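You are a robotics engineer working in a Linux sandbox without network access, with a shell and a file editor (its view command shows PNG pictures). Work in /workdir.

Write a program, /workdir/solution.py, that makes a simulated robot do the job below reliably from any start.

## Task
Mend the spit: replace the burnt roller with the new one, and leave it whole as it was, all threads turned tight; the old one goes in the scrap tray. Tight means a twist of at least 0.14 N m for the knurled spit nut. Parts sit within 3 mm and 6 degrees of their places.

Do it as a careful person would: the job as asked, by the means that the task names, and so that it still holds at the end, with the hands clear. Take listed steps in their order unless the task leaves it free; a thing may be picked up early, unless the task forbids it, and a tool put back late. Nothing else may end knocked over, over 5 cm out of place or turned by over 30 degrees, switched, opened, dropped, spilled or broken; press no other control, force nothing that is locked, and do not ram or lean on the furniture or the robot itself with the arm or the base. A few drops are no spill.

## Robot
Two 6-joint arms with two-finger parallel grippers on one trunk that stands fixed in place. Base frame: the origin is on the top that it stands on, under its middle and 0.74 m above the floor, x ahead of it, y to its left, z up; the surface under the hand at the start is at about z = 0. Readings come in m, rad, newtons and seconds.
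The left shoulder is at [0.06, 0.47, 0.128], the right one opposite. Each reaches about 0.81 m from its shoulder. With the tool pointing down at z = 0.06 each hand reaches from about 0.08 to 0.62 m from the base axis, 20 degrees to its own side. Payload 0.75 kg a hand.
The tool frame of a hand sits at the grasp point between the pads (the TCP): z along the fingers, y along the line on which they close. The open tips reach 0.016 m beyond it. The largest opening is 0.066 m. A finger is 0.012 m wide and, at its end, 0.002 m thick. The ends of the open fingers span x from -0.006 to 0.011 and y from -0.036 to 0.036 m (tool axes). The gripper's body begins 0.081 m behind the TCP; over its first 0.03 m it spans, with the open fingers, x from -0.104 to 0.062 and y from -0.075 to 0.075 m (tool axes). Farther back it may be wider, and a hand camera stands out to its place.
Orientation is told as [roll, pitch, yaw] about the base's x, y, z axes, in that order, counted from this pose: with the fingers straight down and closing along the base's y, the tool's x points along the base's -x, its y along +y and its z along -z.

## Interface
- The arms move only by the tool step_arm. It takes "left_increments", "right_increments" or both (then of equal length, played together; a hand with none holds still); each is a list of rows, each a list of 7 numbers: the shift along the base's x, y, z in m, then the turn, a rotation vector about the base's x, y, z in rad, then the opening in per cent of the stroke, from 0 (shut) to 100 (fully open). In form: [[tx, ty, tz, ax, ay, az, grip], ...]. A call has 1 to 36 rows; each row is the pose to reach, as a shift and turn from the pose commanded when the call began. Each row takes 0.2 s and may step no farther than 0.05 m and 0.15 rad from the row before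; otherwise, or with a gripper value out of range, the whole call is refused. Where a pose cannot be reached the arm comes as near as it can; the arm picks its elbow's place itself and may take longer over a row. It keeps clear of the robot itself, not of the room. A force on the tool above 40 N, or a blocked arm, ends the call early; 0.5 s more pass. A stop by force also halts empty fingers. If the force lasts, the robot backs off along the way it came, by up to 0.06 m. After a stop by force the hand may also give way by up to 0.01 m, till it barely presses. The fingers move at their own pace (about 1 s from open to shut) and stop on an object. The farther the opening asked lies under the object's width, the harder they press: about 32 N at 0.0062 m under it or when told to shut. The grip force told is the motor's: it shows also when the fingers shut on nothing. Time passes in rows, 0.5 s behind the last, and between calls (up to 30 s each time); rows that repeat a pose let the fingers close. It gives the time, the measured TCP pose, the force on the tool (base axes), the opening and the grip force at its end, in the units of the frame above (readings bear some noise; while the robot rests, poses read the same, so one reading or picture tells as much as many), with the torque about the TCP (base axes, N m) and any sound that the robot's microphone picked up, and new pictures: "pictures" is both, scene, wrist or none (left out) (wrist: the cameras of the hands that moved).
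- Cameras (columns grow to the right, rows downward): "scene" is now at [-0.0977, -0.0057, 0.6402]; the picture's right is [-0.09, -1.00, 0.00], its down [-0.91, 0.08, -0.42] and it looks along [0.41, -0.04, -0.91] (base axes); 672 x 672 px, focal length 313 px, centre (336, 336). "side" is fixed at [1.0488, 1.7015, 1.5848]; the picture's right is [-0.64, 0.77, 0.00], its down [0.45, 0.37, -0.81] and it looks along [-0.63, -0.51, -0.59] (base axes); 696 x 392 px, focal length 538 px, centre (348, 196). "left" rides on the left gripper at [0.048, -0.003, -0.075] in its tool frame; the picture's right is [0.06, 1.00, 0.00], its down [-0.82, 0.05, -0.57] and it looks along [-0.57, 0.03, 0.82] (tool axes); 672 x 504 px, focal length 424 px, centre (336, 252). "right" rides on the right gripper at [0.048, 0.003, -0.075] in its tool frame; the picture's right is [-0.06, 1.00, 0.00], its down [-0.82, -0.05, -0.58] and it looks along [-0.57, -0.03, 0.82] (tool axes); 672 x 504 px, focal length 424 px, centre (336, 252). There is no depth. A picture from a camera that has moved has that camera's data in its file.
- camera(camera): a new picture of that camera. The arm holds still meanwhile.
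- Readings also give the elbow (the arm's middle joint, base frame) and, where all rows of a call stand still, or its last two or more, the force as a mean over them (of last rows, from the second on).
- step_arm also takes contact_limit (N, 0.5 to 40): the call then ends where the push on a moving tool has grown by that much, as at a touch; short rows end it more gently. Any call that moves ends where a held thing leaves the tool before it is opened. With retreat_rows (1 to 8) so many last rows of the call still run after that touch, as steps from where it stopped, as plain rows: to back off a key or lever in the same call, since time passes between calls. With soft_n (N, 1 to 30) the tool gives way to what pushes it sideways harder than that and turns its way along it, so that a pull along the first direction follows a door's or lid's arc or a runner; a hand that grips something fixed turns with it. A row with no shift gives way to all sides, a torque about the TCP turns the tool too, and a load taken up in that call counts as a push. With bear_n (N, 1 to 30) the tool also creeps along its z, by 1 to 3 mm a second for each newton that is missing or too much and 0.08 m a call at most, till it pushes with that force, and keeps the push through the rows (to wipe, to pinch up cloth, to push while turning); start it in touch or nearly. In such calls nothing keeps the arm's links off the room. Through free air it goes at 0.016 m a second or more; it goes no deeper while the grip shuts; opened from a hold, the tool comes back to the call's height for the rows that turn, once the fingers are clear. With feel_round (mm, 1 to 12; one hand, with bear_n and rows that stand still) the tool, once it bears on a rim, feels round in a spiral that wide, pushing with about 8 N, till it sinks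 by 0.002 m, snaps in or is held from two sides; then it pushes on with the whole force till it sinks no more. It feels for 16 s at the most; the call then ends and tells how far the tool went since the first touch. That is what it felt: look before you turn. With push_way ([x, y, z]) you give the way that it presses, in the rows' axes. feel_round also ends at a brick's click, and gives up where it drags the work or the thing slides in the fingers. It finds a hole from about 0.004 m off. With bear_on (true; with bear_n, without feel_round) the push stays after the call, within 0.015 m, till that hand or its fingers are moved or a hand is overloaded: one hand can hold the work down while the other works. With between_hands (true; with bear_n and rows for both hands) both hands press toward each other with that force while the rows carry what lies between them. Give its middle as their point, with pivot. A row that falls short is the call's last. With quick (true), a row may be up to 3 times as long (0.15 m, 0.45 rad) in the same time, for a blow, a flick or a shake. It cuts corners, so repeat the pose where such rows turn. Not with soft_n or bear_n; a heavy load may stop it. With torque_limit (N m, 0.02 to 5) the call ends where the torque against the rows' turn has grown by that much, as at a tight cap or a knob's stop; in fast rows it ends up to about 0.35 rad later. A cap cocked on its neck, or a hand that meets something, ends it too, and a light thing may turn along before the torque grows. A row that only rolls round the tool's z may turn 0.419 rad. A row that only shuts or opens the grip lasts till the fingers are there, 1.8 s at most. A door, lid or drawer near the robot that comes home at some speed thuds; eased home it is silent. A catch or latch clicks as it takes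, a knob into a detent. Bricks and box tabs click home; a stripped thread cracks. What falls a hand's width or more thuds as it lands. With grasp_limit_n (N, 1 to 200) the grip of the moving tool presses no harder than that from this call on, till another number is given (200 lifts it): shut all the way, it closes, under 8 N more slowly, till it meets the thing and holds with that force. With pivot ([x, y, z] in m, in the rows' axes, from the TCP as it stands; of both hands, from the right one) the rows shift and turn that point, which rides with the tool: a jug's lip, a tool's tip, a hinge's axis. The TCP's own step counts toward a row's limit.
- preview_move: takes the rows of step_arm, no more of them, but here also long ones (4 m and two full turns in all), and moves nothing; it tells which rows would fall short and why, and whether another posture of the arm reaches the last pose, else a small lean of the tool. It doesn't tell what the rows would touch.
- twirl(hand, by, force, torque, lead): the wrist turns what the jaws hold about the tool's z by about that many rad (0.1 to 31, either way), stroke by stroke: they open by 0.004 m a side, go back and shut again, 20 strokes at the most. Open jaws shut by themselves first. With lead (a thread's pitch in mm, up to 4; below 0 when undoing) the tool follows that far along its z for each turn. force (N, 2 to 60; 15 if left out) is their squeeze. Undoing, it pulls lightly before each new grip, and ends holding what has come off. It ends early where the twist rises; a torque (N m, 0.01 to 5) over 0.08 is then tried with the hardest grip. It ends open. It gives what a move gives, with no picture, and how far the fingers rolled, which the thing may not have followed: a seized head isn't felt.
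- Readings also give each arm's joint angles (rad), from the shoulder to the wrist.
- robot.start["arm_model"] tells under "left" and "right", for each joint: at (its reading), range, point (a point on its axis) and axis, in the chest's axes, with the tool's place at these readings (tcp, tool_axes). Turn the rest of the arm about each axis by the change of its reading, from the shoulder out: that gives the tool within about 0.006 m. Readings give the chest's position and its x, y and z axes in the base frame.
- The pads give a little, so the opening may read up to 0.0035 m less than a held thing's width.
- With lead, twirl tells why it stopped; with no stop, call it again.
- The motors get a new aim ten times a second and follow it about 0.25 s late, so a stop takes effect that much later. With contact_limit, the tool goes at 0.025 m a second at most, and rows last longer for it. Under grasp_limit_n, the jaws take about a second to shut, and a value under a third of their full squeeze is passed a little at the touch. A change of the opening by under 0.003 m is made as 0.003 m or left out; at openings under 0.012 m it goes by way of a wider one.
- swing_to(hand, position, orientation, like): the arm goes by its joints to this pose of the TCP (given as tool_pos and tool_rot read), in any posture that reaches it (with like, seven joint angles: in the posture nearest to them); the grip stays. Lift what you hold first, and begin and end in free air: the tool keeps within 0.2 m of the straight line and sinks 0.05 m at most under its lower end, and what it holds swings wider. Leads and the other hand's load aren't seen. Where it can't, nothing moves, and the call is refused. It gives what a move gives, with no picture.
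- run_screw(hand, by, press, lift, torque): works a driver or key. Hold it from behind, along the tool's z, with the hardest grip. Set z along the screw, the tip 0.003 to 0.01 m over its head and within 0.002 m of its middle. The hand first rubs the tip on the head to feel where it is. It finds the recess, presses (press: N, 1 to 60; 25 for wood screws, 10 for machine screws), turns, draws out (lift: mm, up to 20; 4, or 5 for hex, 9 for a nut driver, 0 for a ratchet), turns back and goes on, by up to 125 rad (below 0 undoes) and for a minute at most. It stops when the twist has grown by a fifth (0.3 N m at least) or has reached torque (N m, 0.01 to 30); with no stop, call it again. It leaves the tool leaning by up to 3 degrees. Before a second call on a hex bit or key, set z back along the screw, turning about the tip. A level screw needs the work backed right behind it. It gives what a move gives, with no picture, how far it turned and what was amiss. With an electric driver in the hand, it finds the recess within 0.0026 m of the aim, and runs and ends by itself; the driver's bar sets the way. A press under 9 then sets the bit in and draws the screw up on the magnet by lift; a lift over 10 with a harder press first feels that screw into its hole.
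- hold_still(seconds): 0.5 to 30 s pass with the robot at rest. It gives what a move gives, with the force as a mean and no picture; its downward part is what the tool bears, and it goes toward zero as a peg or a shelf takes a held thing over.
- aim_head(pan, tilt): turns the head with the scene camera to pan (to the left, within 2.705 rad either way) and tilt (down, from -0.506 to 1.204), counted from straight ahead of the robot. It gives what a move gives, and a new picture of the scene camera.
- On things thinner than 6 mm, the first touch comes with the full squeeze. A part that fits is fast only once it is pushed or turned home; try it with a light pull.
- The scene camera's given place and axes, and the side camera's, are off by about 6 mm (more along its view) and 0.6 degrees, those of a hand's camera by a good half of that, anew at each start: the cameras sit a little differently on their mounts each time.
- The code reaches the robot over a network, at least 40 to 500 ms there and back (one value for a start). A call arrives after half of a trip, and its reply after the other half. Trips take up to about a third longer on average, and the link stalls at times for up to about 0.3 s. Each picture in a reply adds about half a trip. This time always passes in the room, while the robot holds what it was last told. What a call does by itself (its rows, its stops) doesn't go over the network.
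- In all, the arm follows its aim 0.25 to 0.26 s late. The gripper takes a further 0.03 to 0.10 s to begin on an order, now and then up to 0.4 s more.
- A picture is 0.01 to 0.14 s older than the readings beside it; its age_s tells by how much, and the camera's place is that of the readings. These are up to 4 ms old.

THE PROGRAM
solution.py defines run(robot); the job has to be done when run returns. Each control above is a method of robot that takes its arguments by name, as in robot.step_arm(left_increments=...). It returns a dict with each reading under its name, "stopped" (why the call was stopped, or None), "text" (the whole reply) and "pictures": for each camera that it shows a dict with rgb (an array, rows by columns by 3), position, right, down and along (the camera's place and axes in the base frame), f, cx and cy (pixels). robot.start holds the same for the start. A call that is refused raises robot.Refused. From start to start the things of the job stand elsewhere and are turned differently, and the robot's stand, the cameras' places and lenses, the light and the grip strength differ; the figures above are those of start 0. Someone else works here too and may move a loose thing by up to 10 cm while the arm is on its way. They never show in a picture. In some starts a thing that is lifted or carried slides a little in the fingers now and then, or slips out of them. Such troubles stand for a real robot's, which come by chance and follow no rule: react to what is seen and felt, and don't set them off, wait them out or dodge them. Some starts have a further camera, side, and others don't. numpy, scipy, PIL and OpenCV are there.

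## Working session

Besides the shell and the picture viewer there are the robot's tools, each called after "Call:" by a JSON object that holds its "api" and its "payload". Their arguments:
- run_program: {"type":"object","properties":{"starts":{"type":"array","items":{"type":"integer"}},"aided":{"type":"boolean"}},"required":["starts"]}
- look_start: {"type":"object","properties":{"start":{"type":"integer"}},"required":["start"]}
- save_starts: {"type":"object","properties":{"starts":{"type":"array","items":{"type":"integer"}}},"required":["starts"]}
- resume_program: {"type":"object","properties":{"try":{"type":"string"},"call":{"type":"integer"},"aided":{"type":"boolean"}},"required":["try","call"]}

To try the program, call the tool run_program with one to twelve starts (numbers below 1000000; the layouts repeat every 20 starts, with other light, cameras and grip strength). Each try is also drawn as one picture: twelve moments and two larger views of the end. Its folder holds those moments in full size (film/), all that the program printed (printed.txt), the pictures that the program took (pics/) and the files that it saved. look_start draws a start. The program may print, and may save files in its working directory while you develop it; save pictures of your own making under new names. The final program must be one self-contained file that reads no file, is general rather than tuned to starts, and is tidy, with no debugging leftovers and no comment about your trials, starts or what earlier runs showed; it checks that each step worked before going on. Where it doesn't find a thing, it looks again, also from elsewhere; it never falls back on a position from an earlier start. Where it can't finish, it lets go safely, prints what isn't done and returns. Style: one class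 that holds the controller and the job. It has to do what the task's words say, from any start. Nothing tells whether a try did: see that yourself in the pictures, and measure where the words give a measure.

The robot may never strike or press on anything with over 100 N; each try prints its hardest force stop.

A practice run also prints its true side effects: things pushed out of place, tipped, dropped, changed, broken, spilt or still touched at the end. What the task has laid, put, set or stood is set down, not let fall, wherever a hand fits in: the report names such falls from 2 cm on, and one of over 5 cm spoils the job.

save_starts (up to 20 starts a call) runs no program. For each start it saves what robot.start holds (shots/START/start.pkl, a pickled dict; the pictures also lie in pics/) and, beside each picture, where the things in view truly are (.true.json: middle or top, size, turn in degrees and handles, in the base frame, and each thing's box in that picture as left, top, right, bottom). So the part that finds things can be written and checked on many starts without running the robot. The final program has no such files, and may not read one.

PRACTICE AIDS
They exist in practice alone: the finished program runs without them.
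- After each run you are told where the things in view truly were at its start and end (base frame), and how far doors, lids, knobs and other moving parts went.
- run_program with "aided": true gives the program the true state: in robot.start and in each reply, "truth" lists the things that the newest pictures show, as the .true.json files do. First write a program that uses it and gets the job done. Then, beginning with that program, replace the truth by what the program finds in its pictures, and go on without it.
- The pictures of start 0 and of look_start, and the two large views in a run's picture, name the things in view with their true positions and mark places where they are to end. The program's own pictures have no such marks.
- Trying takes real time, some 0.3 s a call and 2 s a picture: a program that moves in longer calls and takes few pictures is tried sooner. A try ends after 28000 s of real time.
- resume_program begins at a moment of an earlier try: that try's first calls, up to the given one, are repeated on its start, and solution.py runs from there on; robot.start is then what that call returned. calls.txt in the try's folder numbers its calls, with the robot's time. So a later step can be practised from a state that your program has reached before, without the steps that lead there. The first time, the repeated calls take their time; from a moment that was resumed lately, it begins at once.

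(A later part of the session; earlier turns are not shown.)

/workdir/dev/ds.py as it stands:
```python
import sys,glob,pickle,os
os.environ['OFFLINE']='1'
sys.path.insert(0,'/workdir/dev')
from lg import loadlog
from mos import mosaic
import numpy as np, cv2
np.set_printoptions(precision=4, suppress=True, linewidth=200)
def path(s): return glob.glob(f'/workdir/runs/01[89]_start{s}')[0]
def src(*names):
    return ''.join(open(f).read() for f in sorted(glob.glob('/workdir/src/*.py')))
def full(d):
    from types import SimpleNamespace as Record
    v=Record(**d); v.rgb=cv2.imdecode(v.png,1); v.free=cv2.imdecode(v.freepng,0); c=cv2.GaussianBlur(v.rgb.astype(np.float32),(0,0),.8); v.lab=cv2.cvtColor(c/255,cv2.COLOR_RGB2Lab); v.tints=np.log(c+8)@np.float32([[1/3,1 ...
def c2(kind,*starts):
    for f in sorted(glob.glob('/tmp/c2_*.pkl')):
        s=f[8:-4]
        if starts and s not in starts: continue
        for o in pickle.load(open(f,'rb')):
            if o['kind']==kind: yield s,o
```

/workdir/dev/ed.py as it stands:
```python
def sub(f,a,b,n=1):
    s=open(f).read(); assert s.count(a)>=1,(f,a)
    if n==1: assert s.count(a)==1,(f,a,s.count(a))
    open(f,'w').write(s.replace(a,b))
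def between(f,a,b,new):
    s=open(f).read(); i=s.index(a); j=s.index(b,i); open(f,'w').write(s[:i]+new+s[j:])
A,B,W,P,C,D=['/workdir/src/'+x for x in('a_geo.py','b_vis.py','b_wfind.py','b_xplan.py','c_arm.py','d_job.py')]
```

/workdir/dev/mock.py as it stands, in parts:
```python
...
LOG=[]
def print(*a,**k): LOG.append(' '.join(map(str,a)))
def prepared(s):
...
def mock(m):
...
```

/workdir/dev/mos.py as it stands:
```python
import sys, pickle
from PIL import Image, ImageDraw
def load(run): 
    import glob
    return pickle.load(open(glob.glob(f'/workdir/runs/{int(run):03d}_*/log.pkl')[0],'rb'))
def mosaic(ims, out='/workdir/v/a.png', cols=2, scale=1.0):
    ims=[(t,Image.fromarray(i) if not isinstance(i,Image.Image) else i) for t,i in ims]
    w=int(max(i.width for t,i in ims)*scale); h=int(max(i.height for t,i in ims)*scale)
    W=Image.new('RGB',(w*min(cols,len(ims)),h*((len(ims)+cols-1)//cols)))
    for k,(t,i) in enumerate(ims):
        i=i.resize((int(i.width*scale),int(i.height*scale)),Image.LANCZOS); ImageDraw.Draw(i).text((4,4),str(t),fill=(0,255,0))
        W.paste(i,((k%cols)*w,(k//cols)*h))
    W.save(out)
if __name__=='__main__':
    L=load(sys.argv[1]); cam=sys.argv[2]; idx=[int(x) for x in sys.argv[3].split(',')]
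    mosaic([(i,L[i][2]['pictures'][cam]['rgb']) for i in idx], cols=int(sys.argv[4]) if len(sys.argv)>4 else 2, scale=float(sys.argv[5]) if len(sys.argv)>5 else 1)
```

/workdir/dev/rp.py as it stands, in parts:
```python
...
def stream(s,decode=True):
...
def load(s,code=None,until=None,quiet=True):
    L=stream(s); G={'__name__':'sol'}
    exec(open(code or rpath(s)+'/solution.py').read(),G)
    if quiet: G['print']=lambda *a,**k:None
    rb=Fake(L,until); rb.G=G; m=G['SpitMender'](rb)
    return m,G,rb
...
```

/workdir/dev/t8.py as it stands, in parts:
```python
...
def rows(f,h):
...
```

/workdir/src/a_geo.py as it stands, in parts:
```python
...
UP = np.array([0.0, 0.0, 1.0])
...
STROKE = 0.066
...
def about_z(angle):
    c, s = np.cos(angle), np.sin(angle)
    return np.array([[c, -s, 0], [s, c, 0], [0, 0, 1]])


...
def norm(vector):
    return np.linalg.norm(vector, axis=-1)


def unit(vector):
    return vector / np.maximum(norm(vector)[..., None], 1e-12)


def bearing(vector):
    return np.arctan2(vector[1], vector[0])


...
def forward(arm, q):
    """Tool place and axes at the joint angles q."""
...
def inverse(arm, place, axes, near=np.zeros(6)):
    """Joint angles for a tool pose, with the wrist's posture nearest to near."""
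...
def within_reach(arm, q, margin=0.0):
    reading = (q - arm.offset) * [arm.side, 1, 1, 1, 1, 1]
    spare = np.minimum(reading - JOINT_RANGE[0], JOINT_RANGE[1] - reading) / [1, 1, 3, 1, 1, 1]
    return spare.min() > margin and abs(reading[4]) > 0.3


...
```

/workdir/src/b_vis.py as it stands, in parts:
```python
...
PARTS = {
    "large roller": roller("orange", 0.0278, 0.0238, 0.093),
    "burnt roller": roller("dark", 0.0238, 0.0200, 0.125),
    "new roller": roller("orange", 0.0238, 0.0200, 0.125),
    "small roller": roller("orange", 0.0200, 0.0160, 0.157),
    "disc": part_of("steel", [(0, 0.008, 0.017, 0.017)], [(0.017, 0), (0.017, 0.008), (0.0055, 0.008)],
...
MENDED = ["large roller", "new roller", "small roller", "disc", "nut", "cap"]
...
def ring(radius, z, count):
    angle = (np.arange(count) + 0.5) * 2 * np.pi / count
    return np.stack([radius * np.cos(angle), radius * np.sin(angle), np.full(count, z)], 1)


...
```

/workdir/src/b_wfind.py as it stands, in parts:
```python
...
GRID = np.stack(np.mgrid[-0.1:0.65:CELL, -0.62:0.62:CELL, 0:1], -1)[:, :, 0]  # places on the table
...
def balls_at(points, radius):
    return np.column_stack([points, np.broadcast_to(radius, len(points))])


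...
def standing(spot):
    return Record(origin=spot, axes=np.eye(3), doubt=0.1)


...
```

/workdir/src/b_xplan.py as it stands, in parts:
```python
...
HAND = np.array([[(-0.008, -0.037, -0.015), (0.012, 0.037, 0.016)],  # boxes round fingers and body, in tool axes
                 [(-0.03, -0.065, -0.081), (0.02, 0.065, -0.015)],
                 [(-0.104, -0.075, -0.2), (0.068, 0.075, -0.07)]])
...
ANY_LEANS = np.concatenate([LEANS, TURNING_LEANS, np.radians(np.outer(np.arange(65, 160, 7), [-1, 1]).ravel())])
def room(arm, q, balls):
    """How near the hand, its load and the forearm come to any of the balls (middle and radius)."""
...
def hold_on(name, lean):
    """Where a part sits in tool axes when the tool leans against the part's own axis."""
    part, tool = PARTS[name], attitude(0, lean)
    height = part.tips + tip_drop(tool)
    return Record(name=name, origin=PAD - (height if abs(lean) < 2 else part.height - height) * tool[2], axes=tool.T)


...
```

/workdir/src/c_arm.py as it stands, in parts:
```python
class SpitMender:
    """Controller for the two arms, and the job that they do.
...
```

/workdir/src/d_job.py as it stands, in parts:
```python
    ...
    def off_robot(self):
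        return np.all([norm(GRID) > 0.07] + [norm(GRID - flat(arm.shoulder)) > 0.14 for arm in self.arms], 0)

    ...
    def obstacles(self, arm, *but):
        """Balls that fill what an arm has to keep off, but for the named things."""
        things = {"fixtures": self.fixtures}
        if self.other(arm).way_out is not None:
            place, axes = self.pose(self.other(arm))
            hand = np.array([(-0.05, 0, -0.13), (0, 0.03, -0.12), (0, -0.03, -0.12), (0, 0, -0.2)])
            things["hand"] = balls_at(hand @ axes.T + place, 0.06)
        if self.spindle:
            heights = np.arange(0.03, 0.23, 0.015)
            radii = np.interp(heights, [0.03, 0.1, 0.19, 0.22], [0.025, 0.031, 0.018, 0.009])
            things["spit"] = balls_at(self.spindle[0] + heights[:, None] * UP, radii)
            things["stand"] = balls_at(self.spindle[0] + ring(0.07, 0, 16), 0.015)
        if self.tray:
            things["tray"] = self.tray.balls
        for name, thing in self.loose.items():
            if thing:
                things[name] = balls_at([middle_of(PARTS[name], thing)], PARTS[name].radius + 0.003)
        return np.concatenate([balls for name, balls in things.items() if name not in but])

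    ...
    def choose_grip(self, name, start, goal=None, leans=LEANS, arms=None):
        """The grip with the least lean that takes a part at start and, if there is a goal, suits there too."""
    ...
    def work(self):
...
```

```bash
cd /workdir && for f in runs/0[12]*_start*/dbg.txt; do if grep -q "thud\|left the fingers" $f; then echo "== $f"; grep -E "  part |left the fingers|thud" $f | grep -B1 -A2 "thud" | cut -c1-150; fi; done | grep -v "^--" | grep -v -E "== runs/02[45]" | tail -90; ls runs | cut -c1-3 | uniq -c
```

```text
== runs/020_start129/dbg.txt
== runs/021_start120/dbg.txt
== runs/022_start161/dbg.txt
== runs/022_start163/dbg.txt
== runs/022_start166/dbg.txt
== runs/022_start167/dbg.txt
== runs/022_start168/dbg.txt
== runs/022_start173/dbg.txt
[42 118]    part cap 0.9 1.0 0.61 [346.    99.3    0.03] [-0.2   0.28  0.03] [ 0. -0.  1.]
[97 244]    !! ['heard: thud']
[98 246] Setback: the nut has left the fingers
[125 308]    part disc 0.94 1.0 0.88 [250.74 178.78   0.61] [-0.1  -0.29  0.61] [-0. -0.  1.]
== runs/022_start175/dbg.txt
== runs/022_start179/dbg.txt
== runs/023_start161/dbg.txt
== runs/023_start163/dbg.txt
== runs/023_start166/dbg.txt
== runs/023_start167/dbg.txt
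== runs/023_start168/dbg.txt
== runs/023_start171/dbg.txt
== runs/023_start173/dbg.txt
== runs/023_start175/dbg.txt
[92 250]    part cap 0.91 1.0 [274.78 344.24  -0.03] [ 0.19 -1.    0.07] [ 0. -0.  1.]
[100 264]    !! ['heard: thud']
[101 266] Setback: the cap has left the fingers
[111 306]    part cap 0.94 1.0 [299.23 399.96  -1.17] [ 1.67 -4.02 -2.6 ] [0.   0.01 1.  ]
[112 310]    part cap 0.84 1.0 [299.33 401.73  -0.95] [0.1  1.77 0.22] [0.   0.01 1.  ]
[120 324]    !! ['heard: thud']
[121 326] Setback: the cap has left the fingers
[131 357]    part cap 0.89 1.0 [365.12  17.47   5.84] [21.53 11.31 -5.2 ] [-0.79 -0.61  0.01]
[313 778]    part nut 0.8 1.0 [ 193.68 -133.93    0.57] [-0.45 -0.02  0.48] [ 0. -0.  1.]
[320 790]    !! ['heard: thud']
[321 792] Setback: the nut has left the fingers
[331 826]    part nut 0.88 1.0 [ 198.08 -219.97    2.38] [-1.96  0.57  1.76] [-0.01  0.    1.  ]
[56 162]    part cap 0.84 1.0 [ 270.62 -140.46   -0.61] [-0.34  0.12  0.29] [0. 0. 1.]
[63 174]    !! ['heard: thud']
[64 176]    !! ['heard: thud']
[64 176] Setback: the cap has left the fingers
[121 330]    part cap 0.42 1.0 [-4.52 72.62 20.85] [ 6.62  5.51 10.8 ] [-0.54 -0.54 -0.65]
[104 318]    part cap 0.91 1.0 [ 217.39 -157.94    0.07] [0.96 0.79 0.02] [-0. -0.  1.]
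[111 332]    !! ['heard: thud']
[112 333] Setback: the cap has left the fingers
[122 370]    part cap 0.94 1.0 [ 343.86 -162.44   -0.47] [-0.27 -1.36 -2.68] [0. 0. 1.]
[123 374]    part cap 0.78 1.0 [ 344.67 -161.26   -0.17] [0.81 1.17 0.3 ] [0.01 0.01 1.  ]
[130 387]    !! ['heard: thud']
[131 389] Setback: the cap has left the fingers
[141 421]    part cap 0.91 1.0 [429.17   9.95   8.93] [ 0.9   2.09 -1.85] [-0.5  -0.87 -0.01]
[263 714]    part nut 0.81 1.0 [324.68 -89.52   0.42] [-0.23  0.01  0.13] [-0. -0.  1.]
[271 729]    !! ['heard: thud']
[272 730] Setback: the nut has left the fingers
[282 767]    part nut 1.0 1.0 [ 315.65 -139.69    1.9 ] [ 1.   -0.11 -0.47] [-0.    0.01  1.  ]
[104 290]    part cap 0.88 1.0 [ 215.33 -209.51   -0.02] [0.55 0.59 0.02] [0. 0. 1.]
[112 303]    !! ['heard: thud']
[113 304] Setback: the cap has left the fingers
[123 341]    part cap 0.94 1.0 [ 234.01 -190.18   -0.21] [-1.15  0.1  -1.84] [0.   0.01 1.  ]
[124 349]    part cap 0.88 1.0 [ 234.53 -188.86   -0.36] [ 0.52  1.31 -0.15] [0. 0. 1.]
[131 360]    !! ['heard: thud, thud']
[132 362]    !! ['heard: thud']
[132 362] Setback: the cap has left the fingers
[56 160]    part cap 0.81 1.0 [ 320.28 -109.44    0.18] [ 0.62  1.05 -0.29] [ 0. -0.  1.]
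[64 173]    !! ['heard: thud']
[65 175]    !! ['heard: thud']
[65 175] Setback: the cap has left the fingers
[85 235]    part cap 0.15 1.0 [-58.51 124.    20.38] [-9.31 19.63 -0.81] [ 0.   -0.77 -0.64]
[107 272]    part cap 0.84 1.0 [320.48  84.85  -0.2 ] [ 0.4  -0.   -0.13] [ 0. -0.  1.]
[115 285]    !! ['heard: thud']
[116 286] Setback: the cap has left the fingers
[126 324]    part cap 1.0 1.0 [325.61 500.32   0.83] [ 0.24  0.12 -0.87] [-0.01  0.01  1.  ]
[127 329]    part cap 0.91 1.0 [326.1  500.18   0.6 ] [ 0.49 -0.14 -0.23] [-0.01  0.    1.  ]
[136 343]    !! ['heard: thud']
[137 344] Setback: the cap has left the fingers
[147 372]    part cap 0.94 1.0 [486.6  156.32   8.27] [ 2.27 -0.69 -2.97] [0.62 0.78 0.02]
== runs/026_start200/dbg.txt
[212 478]    part disc 0.92 1.0 [ 143.8  -245.36    1.84] [-0.23 -0.67  0.37] [-0. -0.  1.]
[219 491]    !! ['heard: thud', 'stopped in row 5 (right hand): the held thing left the tool; the commanded pose is now the measured one']
[219 491] Setback: the disc has left the fingers
[229 527]    part disc 0.95 1.0 [ 128.26 -185.35    3.1 ] [-0.   -0.02  1.  ]
== runs/026_start204/dbg.txt
== runs/026_start207/dbg.txt
== runs/026_start211/dbg.txt
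      1 002
      1 003
      1 004
      1 005
      1 006
      1 007
      1 008
      1 009
      1 010
      1 011
      6 012
      1 013
      1 014
      1 015
      1 016
      3 017
     12 018
      8 019
      6 020
     12 021
      8 022
      8 023
      6 024
      4 025
     10 026
```

```bash
cd /workdir && for f in runs/02[0-36]*_start*/dbg.txt; do if grep -q "left the" $f; then echo "== $f"; grep -E "left the|  grasp" $f | grep -B1 "left the" | grep -v "^--"| cut -c1-150 | head -8; fi; done | tail -80
```

```text
== runs/022_start167/dbg.txt
[107 236]    grasp disc 0.0331
[110 240] Setback: the disc has left the fingers
[129 272]    grasp small roller 0.035
[133 280] Setback: the small roller has left the fingers
== runs/022_start168/dbg.txt
[29 71]    grasp cap 0.0168
[33 77] Setback: the cap has left the fingers
[128 286]    grasp disc 0.0316
[132 294] Setback: the disc has left the fingers
== runs/022_start173/dbg.txt
[93 237]    grasp nut 0.0269
[98 246] Setback: the nut has left the fingers
[144 349]    grasp burnt roller 0.0437
[148 358] Setback: the burnt roller has left the fingers
[188 449]    grasp disc 0.033
[189 452]    !! ['stopped in row 5 (left hand): the held thing left the tool; the commanded pose is now the measured one']
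[189 452] Setback: the disc has left the fingers
== runs/022_start175/dbg.txt
[29 73]    grasp cap 0.0169
[38 96] Setback: the cap has left the fingers
[102 231]    grasp nut 0.0272
[105 235]    !! ['stopped in row 1 (left hand): the held thing left the tool; the commanded pose is now the measured one']
[105 235] Setback: the nut has left the fingers
[138 289]    grasp disc 0.0328
[141 294] Setback: the disc has left the fingers
== runs/022_start179/dbg.txt
[144 283]    grasp burnt roller 0.0431
[147 289] Setback: the burnt roller has left the fingers
== runs/023_start161/dbg.txt
[28 69]    grasp cap 0.0165
[32 76] Setback: the cap has left the fingers
[124 257]    grasp small roller 0.0352
[129 268] Setback: the small roller has left the fingers
== runs/023_start163/dbg.txt
[104 211]    grasp nut 0.0267
[111 224] Setback: the nut has left the fingers
[124 260]    grasp disc 0.033
[129 270] Setback: the disc has left the fingers
== runs/023_start166/dbg.txt
[92 220]    grasp nut 0.028
[98 233] Setback: the nut has left the fingers
[122 292]    grasp small roller 0.0353
[125 297] Setback: the small roller has left the fingers
== runs/023_start167/dbg.txt
[30 76]    grasp cap 0.0167
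[39 93] Setback: the cap has left the fingers
== runs/023_start168/dbg.txt
[27 70]    grasp cap 0.0168
[31 76] Setback: the cap has left the fingers
== runs/023_start171/dbg.txt
[36 81]    grasp cap 0.0165
[45 99] Setback: the cap has left the fingers
[109 240]    grasp nut 0.0267
[114 247] Setback: the nut has left the fingers
== runs/023_start173/dbg.txt
[92 233]    grasp nut 0.0272
[99 248] Setback: the nut has left the fingers
[125 315]    grasp small roller 0.0356
[126 317]    !! ['stopped in row 5 (left hand): the held thing left the tool; the commanded pose is now the measured one']
[126 317] Setback: the small roller has left the fingers
== runs/023_start175/dbg.txt
[136 277]    grasp small roller 0.035
[141 289] Setback: the small roller has left the fingers
== runs/026_start200/dbg.txt
[217 486]    grasp disc 0.033
[219 491]    !! ['heard: thud', 'stopped in row 5 (right hand): the held thing left the tool; the commanded pose is now the measured one']
[219 491] Setback: the disc has left the fingers
== runs/026_start204/dbg.txt
[159 372]    grasp new roller 0.0418
[160 375]    !! ['stopped in row 5 (left hand): the held thing left the tool; the commanded pose is now the measured one']
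[160 375] Setback: the new roller has left the fingers
== runs/026_start207/dbg.txt
[147 317]    grasp new roller 0.0423
[148 319]    !! ['stopped in row 5 (left hand): the held thing left the tool; the commanded pose is now the measured one']
[148 319] Setback: the new roller has left the fingers
== runs/026_start211/dbg.txt
[184 415]    grasp disc 0.0317
[185 418]    !! ['stopped in row 5 (right hand): the held thing left the tool; the commanded pose is now the measured one']
[185 418] Setback: the disc has left the fingers
```

```bash
cd /workdir/dev && cp -r ../src ../src_bak_026 && python - <<'E'
from ed import *
sub(D,'''            things["stand"] = balls_at(self.spindle[0] + ring(0.07, 0, 16), 0.015)
''','''            edge = ring(1, 0, 36) / np.abs(ring(1, 0, 36)).max(1, keepdims=True)
            things["stand"] = balls_at(self.spindle[0] + (0.058 * edge + 0.004 * UP) @ self.spindle[1].T, 0.011)
''')
E
cat > t41.py <<'E'
from mock import *
import matplotlib; 
def cover(s,name):
    m=prepared(s); m.stack=MENDED[:3]; o,A=m.spindle; rows=[]
    m.loose={}
    for x in np.arange(.2,-.201,-.025):
        row=''
        for y in np.arange(.2,-.201,-.025):
            p=o+[x,y,0]; l=np.abs((p-o)@A)[:2]
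            if norm(np.maximum(l-.07,0))<PARTS[name].radius: row+='#'; continue
            if not m.off_robot().reshape(-1)[norm(GRID-p).argmin()] : row+='R'; continue
            m.loose[name]=standing(p)
            g=m.choose_grip(name,m.loose[name],leans=ANY_LEANS[:20])
            row+='.' if g else 'X'
        rows.append(row)
    return rows
for s in map(int,sys.argv[2:]):
    r=cover(s,sys.argv[1]); builtins.print(s,prepared(s).spindle[0]); builtins.print('\n'.join(r),flush=True)
E
sed -i '/matplotlib/d' t41.py; (time python t41.py disc 100 101 > /tmp/a.txt 2>&1) & (python t41.py disc 102 103 > /tmp/b.txt 2>&1); wait; paste /tmp/a.txt /tmp/b.txt
```

```text
100 [ 0.1386 -0.0957  0.    ]	102 [ 0.1883 -0.0389  0.    ]
.................	XXXXXXXXX........
XX...............	XXXXXXXX.........
XXX..............	XXXXXXXX.........
XXX..............	XXXXXXXX........X
XXX...##.........	XXXXXXX##.......X
XXX...####.......	XXXXXX####......X
XX....#######....	XXXXXX######.....
X....########....	XXXXX########....
.....#######.....	XXXX#########....
....########.....	XX.X########.....
....#######X.....	XX..X######X.....
...XRRX####X.....	X....XX####X.....
..RRRRRXX##X.....	X.....XX##X......
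XXRRRRRXXXX......	XX....RRXX.......
XXRRRRRXXXX......	..X.XRRRRX.......
XXRRRRRXXXXXX....	X.XXRRRRRRX......
XXXRRRXXXXXXXXXXX	XXXXRRRRRRXX.....
101 [0.1449 0.0557 0.    ]	103 [0.2142 0.0188 0.    ]
XXXXXX...........	XX...............
XXXXXXX..........	XXX..............
XXXXXXX..........	XXXX.............
.XXXXXX..........	XXXXX............
..XXXXX##........	XXXXXX.#.........
....XX####.......	XXXXXX####.......
......######.....	.XXXX.######.....
.....########....	.....########....
....#########....	.....#######.....
....########X....	....########.....
....X######X.....	.....######X.....
.....XX####X.....	.....XX####X.....
....XXXX##RRR....	.......XX#X......
.XXXXXXXRRRRRXX..	........XX.......
XXXXXXXXRRRRRXXX.	........RR.......
XXXXXXXXRRRRRXXXX	X.....XRRRRR.....
XXXXXXXXXRRRXXXXX	XX...XXRRRRRX....
real	0m24.319s
user	0m24.046s
sys	0m0.056s
```

```bash
cd /workdir/dev && cat > t42.py <<'E'
from mock import *
from rp import stream
L=stream(200,True)[:1]
m=SpitMender(Record(start=L[0][2]))
m.spindle,m.bare,m.fixtures,m.tray,m.loose,m.stack,am=pickle.load(open('/tmp/s200.pkl','rb'))
for a,x in zip(m.arms,am): a.offset,a.mount,a.wood=x
builtins.print(np.degrees(bearing(m.spindle[1][:,0])), (m.loose['disc'].origin-m.spindle[0])@m.spindle[1])
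g=m.choose_grip('disc',m.loose['disc'],leans=ANY_LEANS); builtins.print(g and (g.arm.name,np.degrees(g.lean),g.at,room(g.arm,g.at,m.obstacles(g.arm,'disc'))))
g=m.choose_grip('disc',m.loose['disc'],'spit'); builtins.print(g and (g.arm.name,np.degrees(g.lean),g.at))
st=mock(m); m.tight=False; m.snapped=False; m.undone=m.THREAD; m.work(); builtins.print('\n'.join(l for l in LOG if 'miss' not in l and 'twist' not in l and 'vis' not in l)); builtins.print(st)
E
python t42.py; sed -n 1,200p ../runs/026_start202/dbg.txt | grep -v miss | sed -n 1,30p
```

```text
69.40006052069806 [-0.0869 -0.0198  0.0026]
None
None
STEP transfer ('disc', 'spit')
Setback: the disc is out of reach
STEP transfer ('disc', 'spit')
Setback: the disc is out of reach
namespace(t=0, pics=0, calls=0, minroom=(1, ''), reach=0)
[0 0] STEP survey ()
[1 1]    anchor [ 1.05  0.65 -0.36 -1.8   0.9   0.23]
[6 10]    anchor [0. 0. 0. 0. 0. 0.]
[18 42] calibrate 13 12 [1.0, 1.0] [ 0.19 -0.04  0.93] [ 0.  -0.   0.2  1.6  1.7 -2. ] [-0.5  0.1 -0.3  1.8 -0.  -0.9]
[18 42]    tray 0.9693704
[18 42]    cand [ 0.47 -0.16  0.  ] [0.68 0.67 0.65 0.64] [0.92 0.93 0.93 1.  ] [ 0.31 -0.07  0.95] 25
[18 42]    cand [ 0.48 -0.47  0.  ] [0.45 0.45 0.42 0.41] [0.63] [ 0.7   0.7  -0.12] 6
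[18 42]    cand [ 0.45 -0.5   0.  ] [0.4  0.37 0.3  0.29] [] [ 0.24 -0.24  0.94] 0
[18 42]    cand [ 0.48 -0.2   0.  ] [0.4  0.32 0.3  0.24] [0.93 1.   0.9  0.86] [ 0.31 -0.03  0.95] 21
[18 42]    cand [0.6  0.38 0.  ] [ 0.53  0.   -0.    0.  ] [] [ 0.91 -0.39 -0.12] 0
[22 63]    ways up {0: -63, 20: 216, 100: -94, 180: -65}
[22 63]    part new roller 0.91 1.0 [ 462.19 -168.4     6.86] [ 0.3  -0.09  0.95]
[22 63] STEP pull_cap ()
[22 63]    clamp left None -0.4659736359272678
[22 63]    clamp right (0.030132230343786093, array([ 0.9 ,  0.25,  2.33, -1.  , -1.25,  0.46])) 0.5732164068895489
[25 77]    shows dark 0.0401611328125 1.0
[25 77]    spindle 0.8 0.71 [66] [189.12 -37.54 225.84] [-0.34  0.21]
[27 81]    grasp burnt roller 0.0428
[28 82]    grip cap left 15.0 [-1.3   0.44  0.96 -0.07  1.5   0.26]
[29 86]    shows dark 0.43017578125 1.0
[29 86]    spindle 0.28 0.53 [-26, -31] [188.27 -48.09 226.12] [ 0.4  -2.05]
[29 86] Setback: the spit doesn't show as expected
[32 94] STEP locate_spit ()
[37 112] STEP pull_cap ()
[37 112]    clamp left None -0.4590065257860498
[37 112]    clamp right (0.011265776771570701, array([ 0.91,  0.25,  2.33, -1.  , -1.25,  0.46])) 0.6382552072674538
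[40 126]    shows dark 0.0 1.0
[40 126]    spindle 0.79 0.6 [59] [189.2  -37.74 226.05] [-0.35  0.16]
[42 129]    grasp burnt roller 0.0426
[43 130]    grip cap left 15.0 [-1.28  0.45  0.93 -0.14  1.53  0.54]
```

```bash
cd /workdir/dev && cat >> t42.py <<'E'
print=builtins.print
name='disc'; th=m.loose[name]; arm=m.arms[1]
balls=m.obstacles(arm,name)
def why(q):
    place, axes = forward(arm, q); local = (balls[:, :3] - place) @ axes
    g=np.array([norm(local - np.clip(local, *box)) for box in HAND])-balls[:,3]
    i,j=np.unravel_index(g.argmin(),g.shape); return i,balls[j].round(3).tolist()
for lean in np.radians([12,22,33,-12,-22,-30,-35,-40,47]):
    hold=hold_on(name,lean); 
    for yaw in np.arange(48)*np.pi/24:
        tool=th.axes@about_z(yaw)@hold.axes.T; place=th.origin-tool@hold.origin
        at,off=inverse(arm,place,tool),inverse(arm,place+.07*UP,tool)
        r=min(room(arm,at,balls),room(arm,off,balls))
        if r>-.004 : print(round(np.degrees(lean)),round(np.degrees(yaw)),round(r*1e3,1),within_reach(arm,at,.02),within_reach(arm,off,.02),at.round(2),why(at))
E
python t42.py | tail -50
```

```text
-12 248 7.3 False False [ 1.37 -0.08  2.46 -0.08  0.54 -2.89] (np.int64(0), [0.105, -0.146, 0.004, 0.011])
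-12 255 5.0 False False [ 1.34 -0.08  2.46 -0.01  0.53 -3.1 ] (np.int64(0), [0.174, -0.172, 0.005, 0.011])
-12 262 1.2 False False [ 1.32 -0.08  2.46  0.05  0.54  2.98] (np.int64(0), [0.174, -0.172, 0.005, 0.011])
-12 270 -0.8 True True [ 1.29 -0.08  2.46  0.11  0.55  2.77] (np.int64(0), [0.174, -0.172, 0.005, 0.011])
-22 225 -2.9 False False [ 1.53 -0.1   2.54 -0.6   0.47 -1.89] (np.int64(0), [0.115, -0.15, 0.004, 0.011])
-22 232 -0.5 False False [ 1.49 -0.12  2.56 -0.54  0.41 -2.1 ] (np.int64(0), [0.105, -0.146, 0.004, 0.011])
-22 240 2.9 False False [ 1.44 -0.13  2.58 -0.44  0.36 -2.36] (np.int64(0), [0.105, -0.146, 0.004, 0.011])
-22 248 7.2 False False [ 1.4  -0.14  2.59 -0.27  0.32 -2.68] (np.int64(0), [0.105, -0.146, 0.004, 0.011])
-22 255 5.0 False False [ 1.35 -0.15  2.59 -0.05  0.3  -3.06] (np.int64(0), [0.174, -0.172, 0.005, 0.011])
-22 262 1.5 True False [ 1.29 -0.15  2.59  0.18  0.3   2.83] (np.int64(0), [0.174, -0.172, 0.005, 0.011])
-22 270 -0.2 True True [ 1.25 -0.14  2.58  0.37  0.34  2.48] (np.int64(0), [0.158, -0.166, 0.005, 0.011])
-22 278 -3.4 True True [ 1.2  -0.13  2.57  0.5   0.39  2.2 ] (np.int64(0), [0.158, -0.166, 0.005, 0.011])
-30 225 -1.7 False False [ 1.61 -0.1   2.61 -1.03  0.45 -1.4 ] (np.int64(0), [0.115, -0.15, 0.004, 0.011])
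-30 232 0.4 False False [ 1.56 -0.13  2.64 -1.07  0.35 -1.53] (np.int64(0), [0.105, -0.146, 0.004, 0.011])
-30 240 3.5 False False [ 1.5  -0.15  2.67 -1.06  0.26 -1.7 ] (np.int64(0), [0.105, -0.146, 0.004, 0.011])
-30 248 7.6 False False [ 1.43 -0.17  2.69 -0.92  0.16 -2.01] (np.int64(0), [0.105, -0.146, 0.004, 0.011])
-30 255 5.4 False False [ 1.35 -0.17  2.69 -0.26  0.09 -2.85] (np.int64(0), [0.174, -0.172, 0.005, 0.011])
-30 262 2.2 False True [ 1.27 -0.17  2.69  0.76  0.12  2.25] (np.int64(0), [0.174, -0.172, 0.005, 0.011])
-30 270 0.6 False True [ 1.2  -0.16  2.68  1.02  0.22  1.8 ] (np.int64(0), [0.158, -0.166, 0.005, 0.011])
-30 278 -2.1 False True [ 1.13 -0.14  2.66  1.07  0.31  1.59] (np.int64(0), [0.158, -0.166, 0.005, 0.011])
-35 218 -3.6 False False [ 1.71 -0.05  2.61 -1.19  0.58 -1.05] (np.int64(0), [0.115, -0.15, 0.004, 0.011])
-35 225 -0.9 False False [ 1.67 -0.09  2.66 -1.3   0.48 -1.09] (np.int64(0), [0.115, -0.15, 0.004, 0.011])
-35 232 1.1 False False [ 1.61 -0.12  2.69 -1.43  0.38 -1.13] (np.int64(0), [0.105, -0.146, 0.004, 0.011])
-35 240 4.0 False False [ 1.54 -0.15  2.72  1.55 -0.28  2.  ] (np.int64(0), [0.105, -0.146, 0.004, 0.011])
-35 248 7.9 False False [ 1.45 -0.17  2.74  1.28 -0.16  2.09] (np.int64(0), [0.105, -0.146, 0.004, 0.011])
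-35 255 5.8 False False [ 1.36 -0.17  2.75  0.39 -0.07  2.79] (np.int64(0), [0.174, -0.172, 0.005, 0.011])
-35 262 2.7 False False [ 1.26 -0.17  2.75 -1.07 -0.12 -2.23] (np.int64(0), [0.174, -0.172, 0.005, 0.011])
-35 270 1.2 False True [ 1.17 -0.16  2.73 -1.46 -0.23 -2.02] (np.int64(0), [0.158, -0.166, 0.005, 0.011])
-35 278 -1.3 False True [ 1.09 -0.13  2.71  1.49  0.34  1.14] (np.int64(0), [0.158, -0.166, 0.005, 0.011])
-35 285 -3.8 False True [ 1.02 -0.1   2.67  1.35  0.44  1.11] (np.int64(0), [0.158, -0.166, 0.005, 0.011])
-40 218 -3.3 False False [ 1.77 -0.02  2.64 -1.36  0.64 -0.82] (np.int64(0), [0.115, -0.15, 0.004, 0.011])
-40 225 -0.3 False False [ 1.73 -0.06  2.69 -1.52  0.55 -0.82] (np.int64(0), [0.115, -0.15, 0.004, 0.011])
-40 232 1.8 False False [ 1.66 -0.1   2.74  1.42 -0.46  2.35] (np.int64(0), [0.105, -0.146, 0.004, 0.011])
-40 240 2.2 False False [ 1.58 -0.13  2.78  1.16 -0.37  2.43] (np.int64(0), [0.105, -0.146, 0.004, 0.011])
-40 248 2.3 False False [ 1.47 -0.15  2.8   0.76 -0.28  2.63] (np.int64(0), [0.105, -0.146, 0.004, 0.011])
-40 255 2.4 False False [ 1.36 -0.16  2.81  0.14 -0.23  3.04] (np.int64(0), [0.174, -0.172, 0.005, 0.011])
-40 262 2.3 False False [ 1.24 -0.15  2.81 -0.53 -0.25 -2.77] (np.int64(0), [0.174, -0.172, 0.005, 0.011])
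-40 270 1.5 False False [ 1.13 -0.14  2.79 -1.01 -0.33 -2.49] (np.int64(0), [0.174, -0.172, 0.005, 0.011])
-40 278 -0.7 False False [ 1.04 -0.11  2.76 -1.33 -0.42 -2.37] (np.int64(0), [0.158, -0.166, 0.005, 0.011])
-40 285 -3.5 False True [ 0.97 -0.08  2.71 -1.55 -0.52 -2.33] (np.int64(0), [0.158, -0.166, 0.005, 0.011])
47 38 -3.1 False False [ 1.84  0.02  2.67 -1.52  0.75  2.53] (np.int64(0), [0.115, -0.15, 0.004, 0.011])
47 45 -0.1 False False [ 1.79 -0.01  2.73  1.43 -0.68 -0.58] (np.int64(0), [0.105, -0.146, 0.004, 0.011])
47 52 2.4 False False [ 1.72 -0.05  2.78  1.2  -0.61 -0.52] (np.int64(0), [0.105, -0.146, 0.004, 0.011])
47 60 5.5 False False [ 1.62 -0.08  2.82  0.9  -0.53 -0.42] (np.int64(0), [0.105, -0.146, 0.004, 0.011])
47 68 8.9 False False [ 1.5  -0.1   2.85  0.54 -0.48 -0.26] (np.int64(0), [0.105, -0.146, 0.004, 0.011])
47 75 7.0 False False [ 1.36 -0.11  2.86  0.09 -0.45 -0.05] (np.int64(0), [0.174, -0.172, 0.005, 0.011])
47 82 4.1 False False [ 1.22 -0.11  2.86 -0.36 -0.46  0.18] (np.int64(0), [0.174, -0.172, 0.005, 0.011])
47 90 1.8 False False [ 1.1  -0.09  2.84 -0.76 -0.51  0.36] (np.int64(0), [0.174, -0.172, 0.005, 0.011])
47 98 -0.1 False False [ 0.99 -0.07  2.8  -1.09 -0.58  0.48] (np.int64(0), [0.158, -0.166, 0.005, 0.011])
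47 105 -3.3 False False [ 0.91 -0.03  2.75 -1.34 -0.65  0.55] (np.int64(0), [0.158, -0.166, 0.005, 0.011])
```

```bash
cd /workdir/dev && cat > t43.py <<'E'
from mock import *
H0=HAND.copy()
def grip(m,name,th,narrow,yaws,margin,need):
    HAND[:]=H0
    if narrow: HAND[:2,:,1]-=np.sign(HAND[:2,:,1])*max(0,(STROKE-2*PARTS[name].radius-narrow)/2)
    for arm in m.arms:
        if norm(th.origin-arm.shoulder)>.65: continue
        balls=m.obstacles(arm,name)
        for lean in np.radians([0,12,22,33,47,57,-12,-22,-35,-45]):
            hold=hold_on(name,lean)
            for yaw in np.arange(yaws)*2*np.pi/yaws:
                tool=th.axes@about_z(yaw)@hold.axes.T; place=th.origin-tool@hold.origin
                at=inverse(arm,place,tool)
                if not within_reach(arm,at,margin): continue
                off=inverse(arm,place+.07*UP,tool)
                if within_reach(arm,off,margin) and room(arm,at,balls)>need and room(arm,off,balls)>need: return True
    return False
name=sys.argv[1]; tot=np.zeros(6); 
for s in range(100,120,2):
    m=prepared(s); m.stack=MENDED[:3]; o,A=m.spindle; m.loose={}; rows=['']*5
    for e in ring(1,0,24):
        e=e/np.abs(e).max(); c=.07*e; out=unit(np.where(np.abs(e)>.999,e,0)); p=o+A@(c+out*(PARTS[name].radius+.001))
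        if norm(p)<.08: continue
        th=standing(p); r=[grip(m,name,th,*v) for v in((0,24,.02,.002),(.014,24,.02,.002),(0,72,0,.002),(.014,72,0,.002),(0,24,.02,-.003))]
        tot+=r+[1]
        for i,x in enumerate(r): rows[i]+='.' if x else 'X'
    builtins.print(s,*rows,flush=True)
builtins.print(tot)
E
(python t43.py disc > /tmp/a.txt 2>&1) & (python t43.py nut > /tmp/b.txt 2>&1); wait; cat /tmp/a.txt /tmp/b.txt
```

```text
100 ...XXXXXXXXX.......... ...XXXXXXXXX.......... ...XXXXXXXX........... ...XXXXXXX............ ...XXXXXXXX...........
102 ...XXXXXXXXXXXXXXXXX.... ...XXXXXXXXXXXXXXXXX.... ...XXXXXXXXXXXXXXXX..... ...XXXXXXXXXXXXXXXX..... ...XXXXXXXXXXXXXXXXX....
104 .XXXXXX.XXXXXXX......... ..XXXX..XXXXXXX......... .XXXXX...XXXXXX......... ..XXXX...XXXXXX......... ..XXX....XXXXXX.........
106 ...XXXXXXXXXXXX......... ...XXXXXXXXXXXX......... ...XXXXXXXXXXXX......... ...XXXXXXXXXXXX......... ...XXXXXXXXXXXX.........
108 XXX.......XXXX........XX XXX.......XXXX........XX XXX...................XX XXX...................XX XXX........XX.........XX
110 ...XXXXXX......... ...XXXXXX......... ...XXXXXX......... ...XXXXXX......... ...XXXXXX.........
112 ...XXXXXXXXXXX......... ...XXXXXXXXXXX......... ...XXXXXXXXXX.......... ...XXXXXXXXXX.......... ...XXXXXXXXXX..........
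114 XXXXXXXXXXXXX.......XXX XXXXXXXXXXX.........XXX XXXXXXXXXXX.........XXX X.XXXXXXXX..........XXX ..XXXXXXXXX.........XX.
116 ..XXXXXXXXXXX........... ..XXXXXXXXXXX........... ..XXXXXXXXXX............ ..XXXXXXXXXX............ ..XXXXXXXXX.............
118 ...XXXXXXXXXXXX......... ...XXXXXXXXXXXX......... ...XXXXXXXXXXXX......... ...XXXXXXXXXXXX......... ...XXXXXXXXXXX..........
[114. 118. 126. 130. 130. 230.]
100 ..XXXXXXXXXX.......... ..XXXXXXXXXX.......... ..XXXXXXXXX........... ...XXXXXXXX........... ...XXXXXXXXX..........
102 ...XXXXXXXXXXXXXXXXX.... ...XXXXXXXXXXXXXXXXX.... ...XXXXXXXXXXXXXXXXX.... ...XXXXXXXXXXXXXXXX..... ...XXXXXXXXXXXXXXXXX....
104 .XXXXX..XXXXXXX......... ..XXXX..XXXXXXX......... .XXXXX...XXXXXX......... ..XXX....XXXXXX......... ....X....XXXXXX.........
106 ...XXXXXXXXXXXX......... ...XXXXXXXXXXXX......... ...XXXXXXXXXXXX......... ...XXXXXXXXXXXX......... ...XXXXXXXXXXXX.........
108 XXX.......XXXXX.......XX XXX........XXXX.......XX XXX...................XX XXX...................XX XXX........XXX........XX
110 ...XXXXXXX........X ...XXXXXXX......... ...XXXXXXX......... ...XXXXXXX......... ...XXXXXXX.........
112 ...XXXXXXXXXXX......... ...XXXXXXXXXXX......... ...XXXXXXXXXX.......... ...XXXXXXXXXX.......... ...XXXXXXXXXX..........
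114 XXXXXXXXXXXXXX.......XXX XXXXXXXXXXXXX........XXX XXXXXXXXXXXXX........XXX X.XXXXXXXXXX.........XXX ..XXXXXXXXXX..........X.
116 XXXXXXXXXXXXX.....XX.... ..XXXXXXXXXXX........... ..XXXXXXXXXXX........... ..XXXXXXXXXX............ ..XXXXXXXXX.............
118 ...XXXXXXXXXXXX......... ...XXXXXXXXXXXX......... ...XXXXXXXXXXXX......... ...XXXXXXXXXXXX......... ...XXXXXXXXXXX..........
[108. 116. 122. 129. 131. 232.]
```

```bash
cd /workdir && grep -v "miss\|twist\|lowered" runs/026_start211/dbg.txt | sed -n '/small roller/,$p' | cut -c1-170 | head -70; grep -v "miss\|twist\|lowered" runs/026_start210/dbg.txt | grep -B8 -A14 Setback | cut -c1-170; ls runs/026_start211
```

```text
[122 270] STEP transfer ('small roller', None)
[122 270]    grip small roller right 0.0 [1.27 0.4  1.14 0.   1.59 2.58]
[123 274]    spindle 0.94 1.0 [60, 84] [197.01 -16.01 226.09] [ 0.   -0.51]
[123 274] Setback: the small roller isn't on the spit
[123 274] STEP locate ('small roller',)
[124 276]    spindle 0.93 1.0 [89, 54, 53] [197.92 -16.01 226.22] [ 0.26 -0.49]
[128 287]    cand [0.41 0.49 0.  ] [0.49 0.42 0.   0.  ] [0.76] [0.25 0.24 0.94] 9
[128 287]    cand [0.28 0.12 0.  ] [0.25 0.25 0.23 0.22] [0.61] [-0.02  0.99 -0.14] 6
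[128 287]    cand [ 0.34 -0.27  0.  ] [0.46 0.   0.   0.  ] [] [ 0.35 -0.93 -0.09] 2
[128 287]    cand [0.31 0.09 0.  ] [ 0.29  0.24  0.2  -0.  ] [] [-0.71 -0.7  -0.12] 1
[128 287]    cand [0.38 0.52 0.  ] [0.39 0.15 0.   0.  ] [] [ 0.01 -0.35  0.94] 1
[133 302]    cand [ 0.36 -0.24  0.  ] [0.75 0.74 0.58 0.44] [0.97 1.   0.87 0.83] [0.   0.01 1.  ] 19
[133 302]    cand [0.41 0.49 0.  ] [0.49 0.42 0.   0.  ] [0.76] [0.25 0.24 0.94] 9
[133 302]    cand [0.38 0.52 0.  ] [0.39 0.15 0.   0.  ] [] [ 0.01 -0.35  0.94] 1
[133 302]    cand [0.32 0.56 0.  ] [0.49 0.   0.   0.  ] [] [ 0.38  0.91 -0.13] -1
[133 302]    cand [0.29 0.12 0.  ] [0.25 0.25 0.22 0.21] [] [ 0.71  0.69 -0.1 ] 3
[138 321]    ways up {0: 183, 20: -34, 100: -45, 180: -56}
[138 321]    part small roller 0.89 1.0 [ 354.11 -258.58    0.18] [-0.  0.  1.]
[138 321] STEP transfer ('burnt roller', 'tray')
[138 321]    grip burnt roller left 12.0 [-1.27  0.38  1.29 -0.06  1.27  0.31]
[140 330]    spindle 0.97 1.0 [97, 58] [197.27 -15.26 225.64] [-0.12 -0.08]
[143 335]    grasp burnt roller 0.0422
[145 342]    held burnt roller 0.79 [ 7.34 -0.05 30.76] [-0.17 -0.05  0.18] [ 0.24  0.36 -0.01]
[145 342]    shows red 1.0 0.75
[148 346]    set down [ 1.18 -1.73  3.05]
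[151 351]    part burnt roller 0.94 1.0 [341.21 184.31   3.87] [ 0.03  0.04 -0.13] [-0.  0.  1.]
[151 351]    shows red 1.0 0.875
[151 351] STEP transfer ('new roller', 'spit')
[151 351]    grip new roller left 12.0 [-0.69 -0.37  2.63 -0.12  0.68  0.44]
[152 353]    part new roller 0.9 1.0 [218.13 321.91  10.72] [-0.06 -0.66  0.56] [-0. -0.  1.]
[155 358]    grasp new roller 0.0426
[157 364]    held new roller 0.82 [ 7.88 -0.07 32.11] [-0.58 -0.07  0.08] [ 0.21  0.07 -0.01]
[157 364]    spindle 0.98 0.83 [68] [197.03 -14.74 226.13] [-0.24  0.26]
[165 377]    spindle 0.9 1.0 [82, 45] [197.41 -15.1  225.76] [-0.08 -0.06]
[165 377] STEP transfer ('small roller', 'spit')
[165 377]    grip small roller right 3.0 [ 0.63  0.19  2.03 -0.01  0.87  0.11]
[167 383]    part small roller 0.93 1.0 [ 354.4  -258.19   -0.49] [ 0.3   0.39 -0.67] [-0. -0.  1.]
[171 389]    grasp small roller 0.035
[173 395]    held small roller 0.78 [ 3.32 -0.04 28.87] [-0.78 -0.04 -0.22] [-0.11  0.09  0.  ]
[173 395]    spindle 0.86 1.0 [76, 44] [197.7  -14.61 226.25] [0.4  0.12]
[180 406]    spindle 0.87 1.0 [89, 52] [197.42 -14.56 226.32] [ 0.22 -0.03]
[180 406] STEP transfer ('disc', 'spit')
[180 406]    grip disc right 0.0 [ 0.84  0.12  2.18 -0.    0.84  0.06]
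[181 410]    part disc 0.84 1.0 [ 270.39 -235.      0.99] [-0.06 -0.16  0.29] [-0. -0.  1.]
[184 415]    grasp disc 0.0317
[185 418]    !! ['stopped in row 5 (right hand): the held thing left the tool; the commanded pose is now the measured one']
[185 418] Setback: the disc has left the fingers
[186 419]    anchor [ 0.74 -0.65  0.78 -1.44 -4.07  1.32]
[188 422] STEP locate ('disc',)
[192 436]    cand [ 0.27 -0.23  0.  ] [0.8  0.7  0.67 0.65] [0.98 0.93 0.98 0.86] [ 0.   -0.01  1.  ] 22
[192 436]    cand [ 0.19 -0.07  0.  ] [0.56 0.36 0.3  0.  ] [] [-0.38  0.92 -0.  ] -1
[192 436]    cand [0.12 0.01 0.  ] [ 0.61  0.3  -0.    0.  ] [] [ 0.92  0.39 -0.02] 3
[192 436]    cand [0.21 0.06 0.  ] [0.61 0.   0.   0.  ] [0.64] [-0.25  0.25  0.94] 4
[192 436]    cand [ 0.25 -0.05  0.  ] [0.54 0.27 0.   0.  ] [] [-0.41  0.91  0.06] 4
[196 455]    ways up {0: 159, 20: 21, 80: -22, 100: -45}
[196 455]    part disc 0.94 1.0 [ 269.12 -232.7     0.25] [ 0.01 -0.01  1.  ]
[196 455] STEP transfer ('disc', 'spit')
[196 455]    grip disc right 0.0 [0.84 0.12 2.18 0.01 0.83 0.05]
[197 460]    part disc 0.88 1.0 [ 269.17 -232.86    0.87] [ 0.05 -0.16  0.62] [-0.   -0.01  1.  ]
[200 465]    grasp disc 0.0317
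[202 470]    held disc 0.97 [ 3.08 -0.07 18.59] [-0.51 -0.07  0.76] [0.82 0.25 0.  ]
[202 470]    spindle 0.86 0.89 [81, 43] [197.43 -14.74 226.54] [0.23 0.02]
[213 483]    spindle 0.88 0.91 [99, 32] [197.35 -15.05 226.95] [ 0.18 -0.2 ]
[213 483] STEP transfer ('nut', 'spit')
[213 483]    grip nut right 0.0 [ 1.14  0.15  2.13 -0.    0.86  1.14]
[214 487]    part nut 0.82 1.0 [ 195.23 -169.49    0.41] [ 0.03 -0.05  0.11] [-0.  0.  1.]
[217 493]    grasp nut 0.0261
[219 498]    held nut 0.72 [ 3.91  0.09 19.83] [-0.02  0.09 -0.6 ] [-0.25 -0.7   0.  ]
[219 498]    spindle 0.84 0.84 [82, 25] [197.56 -14.77 226.85] [ 0.18 -0.31]
[227 512]    spindle 0.76 0.9 [86, -6] [196.99 -15.59 226.65] [ 0.18 -0.21]
[182 393]    grasp small roller 0.0339
[184 400]    held small roller 0.84 [ 9.24  0.05 31.19] [-0.63  0.05 -0.31] [-0.31  0.43  0.02]
[184 400]    spindle 0.73 0.85 [48, 8] [115.39 -88.77 226.23] [0.2  0.07]
[195 415]    spindle 0.83 1.0 [85, 44] [115.42 -88.35 226.24] [0.05 0.23]
[195 415] STEP transfer ('disc', 'spit')
[195 415]    grip disc right 15.0 [ 1.11 -0.21  2.61  0.11  0.48 -0.29]
[196 419]    part disc 0.93 1.0 [ 160.56 -243.38    1.14] [-0.19 -0.2   0.1 ] [-0. -0.  1.]
[199 425]    grasp disc 0.0
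[199 425] Setback: the fingers haven't got the disc
[201 428] STEP transfer ('disc', 'spit')
[201 428]    grip disc right 15.0 [ 1.11 -0.21  2.61  0.11  0.48 -0.29]
[202 430]    part disc 0.0 1.0 [ 176.09 -232.97    1.2 ] [15.52 10.41  0.06] [-0. -0.  1.]
[202 430] Setback: the disc isn't as it was
[202 430] STEP locate ('disc',)
[206 446]    cand [ 0.21 -0.21  0.  ] [0.75 0.75 0.75 0.71] [0.95 0.9  0.86 0.89] [ 0.01 -0.    1.  ] 22
[206 446]    cand [-0.1   0.06  0.  ] [0.64 0.54 0.   0.  ] [] [-0.72 -0.7   0.  ] 4
[206 446]    cand [ 0.12 -0.17  0.  ] [0.48 0.35 0.1  0.1 ] [0.75] [ 0.77 -0.64 -0.05] 13
[206 446]    cand [ 0.19 -0.07  0.  ] [ 0.43  0.18  0.17 -0.  ] [0.68] [ 0.6   0.79 -0.06] 11
[206 446]    cand [ 0.17 -0.12  0.  ] [0.42 0.18 0.15 0.09] [0.7] [ 0.79 -0.61 -0.06] 11
[210 466]    ways up {0: 129, 20: -15, 80: -34, 100: -35}
[210 466]    part disc 0.96 0.88 [ 213.5  -206.15    1.41] [0.01 0.01 1.  ]
[210 466] STEP transfer ('disc', 'spit')
[210 466]    grip disc right 15.0 [ 1.09 -0.03  2.41 -0.15  0.53  0.42]
[211 470]    part disc 0.85 1.0 [ 212.75 -206.38    1.7 ] [-0.75 -0.23  0.29] [-0.   -0.01  1.  ]
[214 476]    grasp disc 0.0325
[216 482]    held disc 0.97 [ 4.55 -0.01 20.29] [-0.06 -0.01  1.43] [-0.16  0.78  0.02]
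[216 482]    spindle 0.79 0.78 [66, 17] [115.6  -88.49 226.26] [0.1  0.25]
calls.txt
dbg.txt
film
film.png
log.pkl
pics
printed.txt
solution.py
```

```bash
cd /workdir && grep -v "miss\|twist" runs/026_start211/dbg.txt | sed -n '/STEP transfer (.nut/,/isn.t on the spit/p' | cut -c1-190 | tail -32; cd dev; python - <<'E'
from rp import *
L=stream(211,False)
print([(i,list(r['pictures'])) for i,(n,k,r) in enumerate(L) if r['pictures'] and 95<i<130])
E
```

```text
[240 537]    grasp nut 0.0271
[244 547]    spindle 0.68 0.94 [87] [196.89 -16.78 226.43] [-0.03 -0.59]
[246 550]    grasp nut 0.0267
[250 560]    spindle 0.72 0.98 [106] [196.43 -17.04 226.51] [-0.12 -0.42]
[254 566]    grasp nut 0.0267
[258 576]    spindle 0.68 0.96 [93] [196.55 -16.57 226.58] [-0.06 -0.48]
[259 578]    grasp nut 0.0267
[263 588]    spindle 0.73 0.98 [112] [196.01 -16.57 226.7 ] [-0.14 -0.41]
[265 592]    grasp nut 0.0267
[269 602]    spindle 0.76 0.98 [123] [196.29 -16.19 226.63] [-0.01 -0.42]
[274 608]    grasp nut 0.0267
[275 610]    !! ['stopped in row 6 (right hand): the torque grew by the amount asked; the commanded pose is now the measured one']
[276 611]    anchor [-0.04  0.18 -0.64 -0.47  2.51 -4.08]
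[279 615]    spindle 0.67 1.0 [95] [196.1  -14.5  226.48] [-0.09  0.25]
[284 621]    grasp nut 0.0257
[285 622]    !! ['stopped in row 6 (right hand): the torque grew by the amount asked; the commanded pose is now the measured one']
[286 623]    anchor [-0.3   1.46 -2.34  0.93  3.61 -2.12]
[289 628]    spindle 0.74 0.91 [83, 58] [196.9  -15.04 226.23] [0.1  0.01]
[289 628] STEP transfer ('cap', 'spit')
[289 628]    grip cap right 0.0 [0.96 0.37 1.79 0.   0.98 0.17]
[290 632]    part cap 0.88 1.0 [ 294.86 -135.31    0.07] [-0.28 -0.02 -0.02] [-0. -0.  1.]
[294 638]    grasp cap 0.0168
[296 642]    held cap 0.81 [ 4.19  0.05 20.7 ] [-0.36  0.05 -0.02] [-0.28  0.04 -0.  ]
[296 642]    spindle 0.7 0.87 [69, 50] [196.89 -14.52 226.32] [ 0.11 -0.07]
[302 648]    lowered 0.21 [-0.39 -0.37  5.03]
[303 650]    push 0.008 
[304 651]    !! ['heard: snap']
[304 651]    push 0.012 heard: snap
[307 656]    shows dark 0.75 1.0
[307 656]    spindle 0.71 0.9 [104, 66] [197.08 -14.95 226.27] [0.27 0.03]
[308 659] The spit is mended.
[308 659] END ['large roller', 'new roller', 'small roller', 'disc', 'nut', 'cap'] True True
[(98, ['right']), (100, ['right']), (106, ['right']), (107, ['right']), (116, ['right']), (122, ['right']), (123, ['right']), (124, ['right']), (125, ['right']), (126, ['right']), (127, ['right']), (128, ['right'])]
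```

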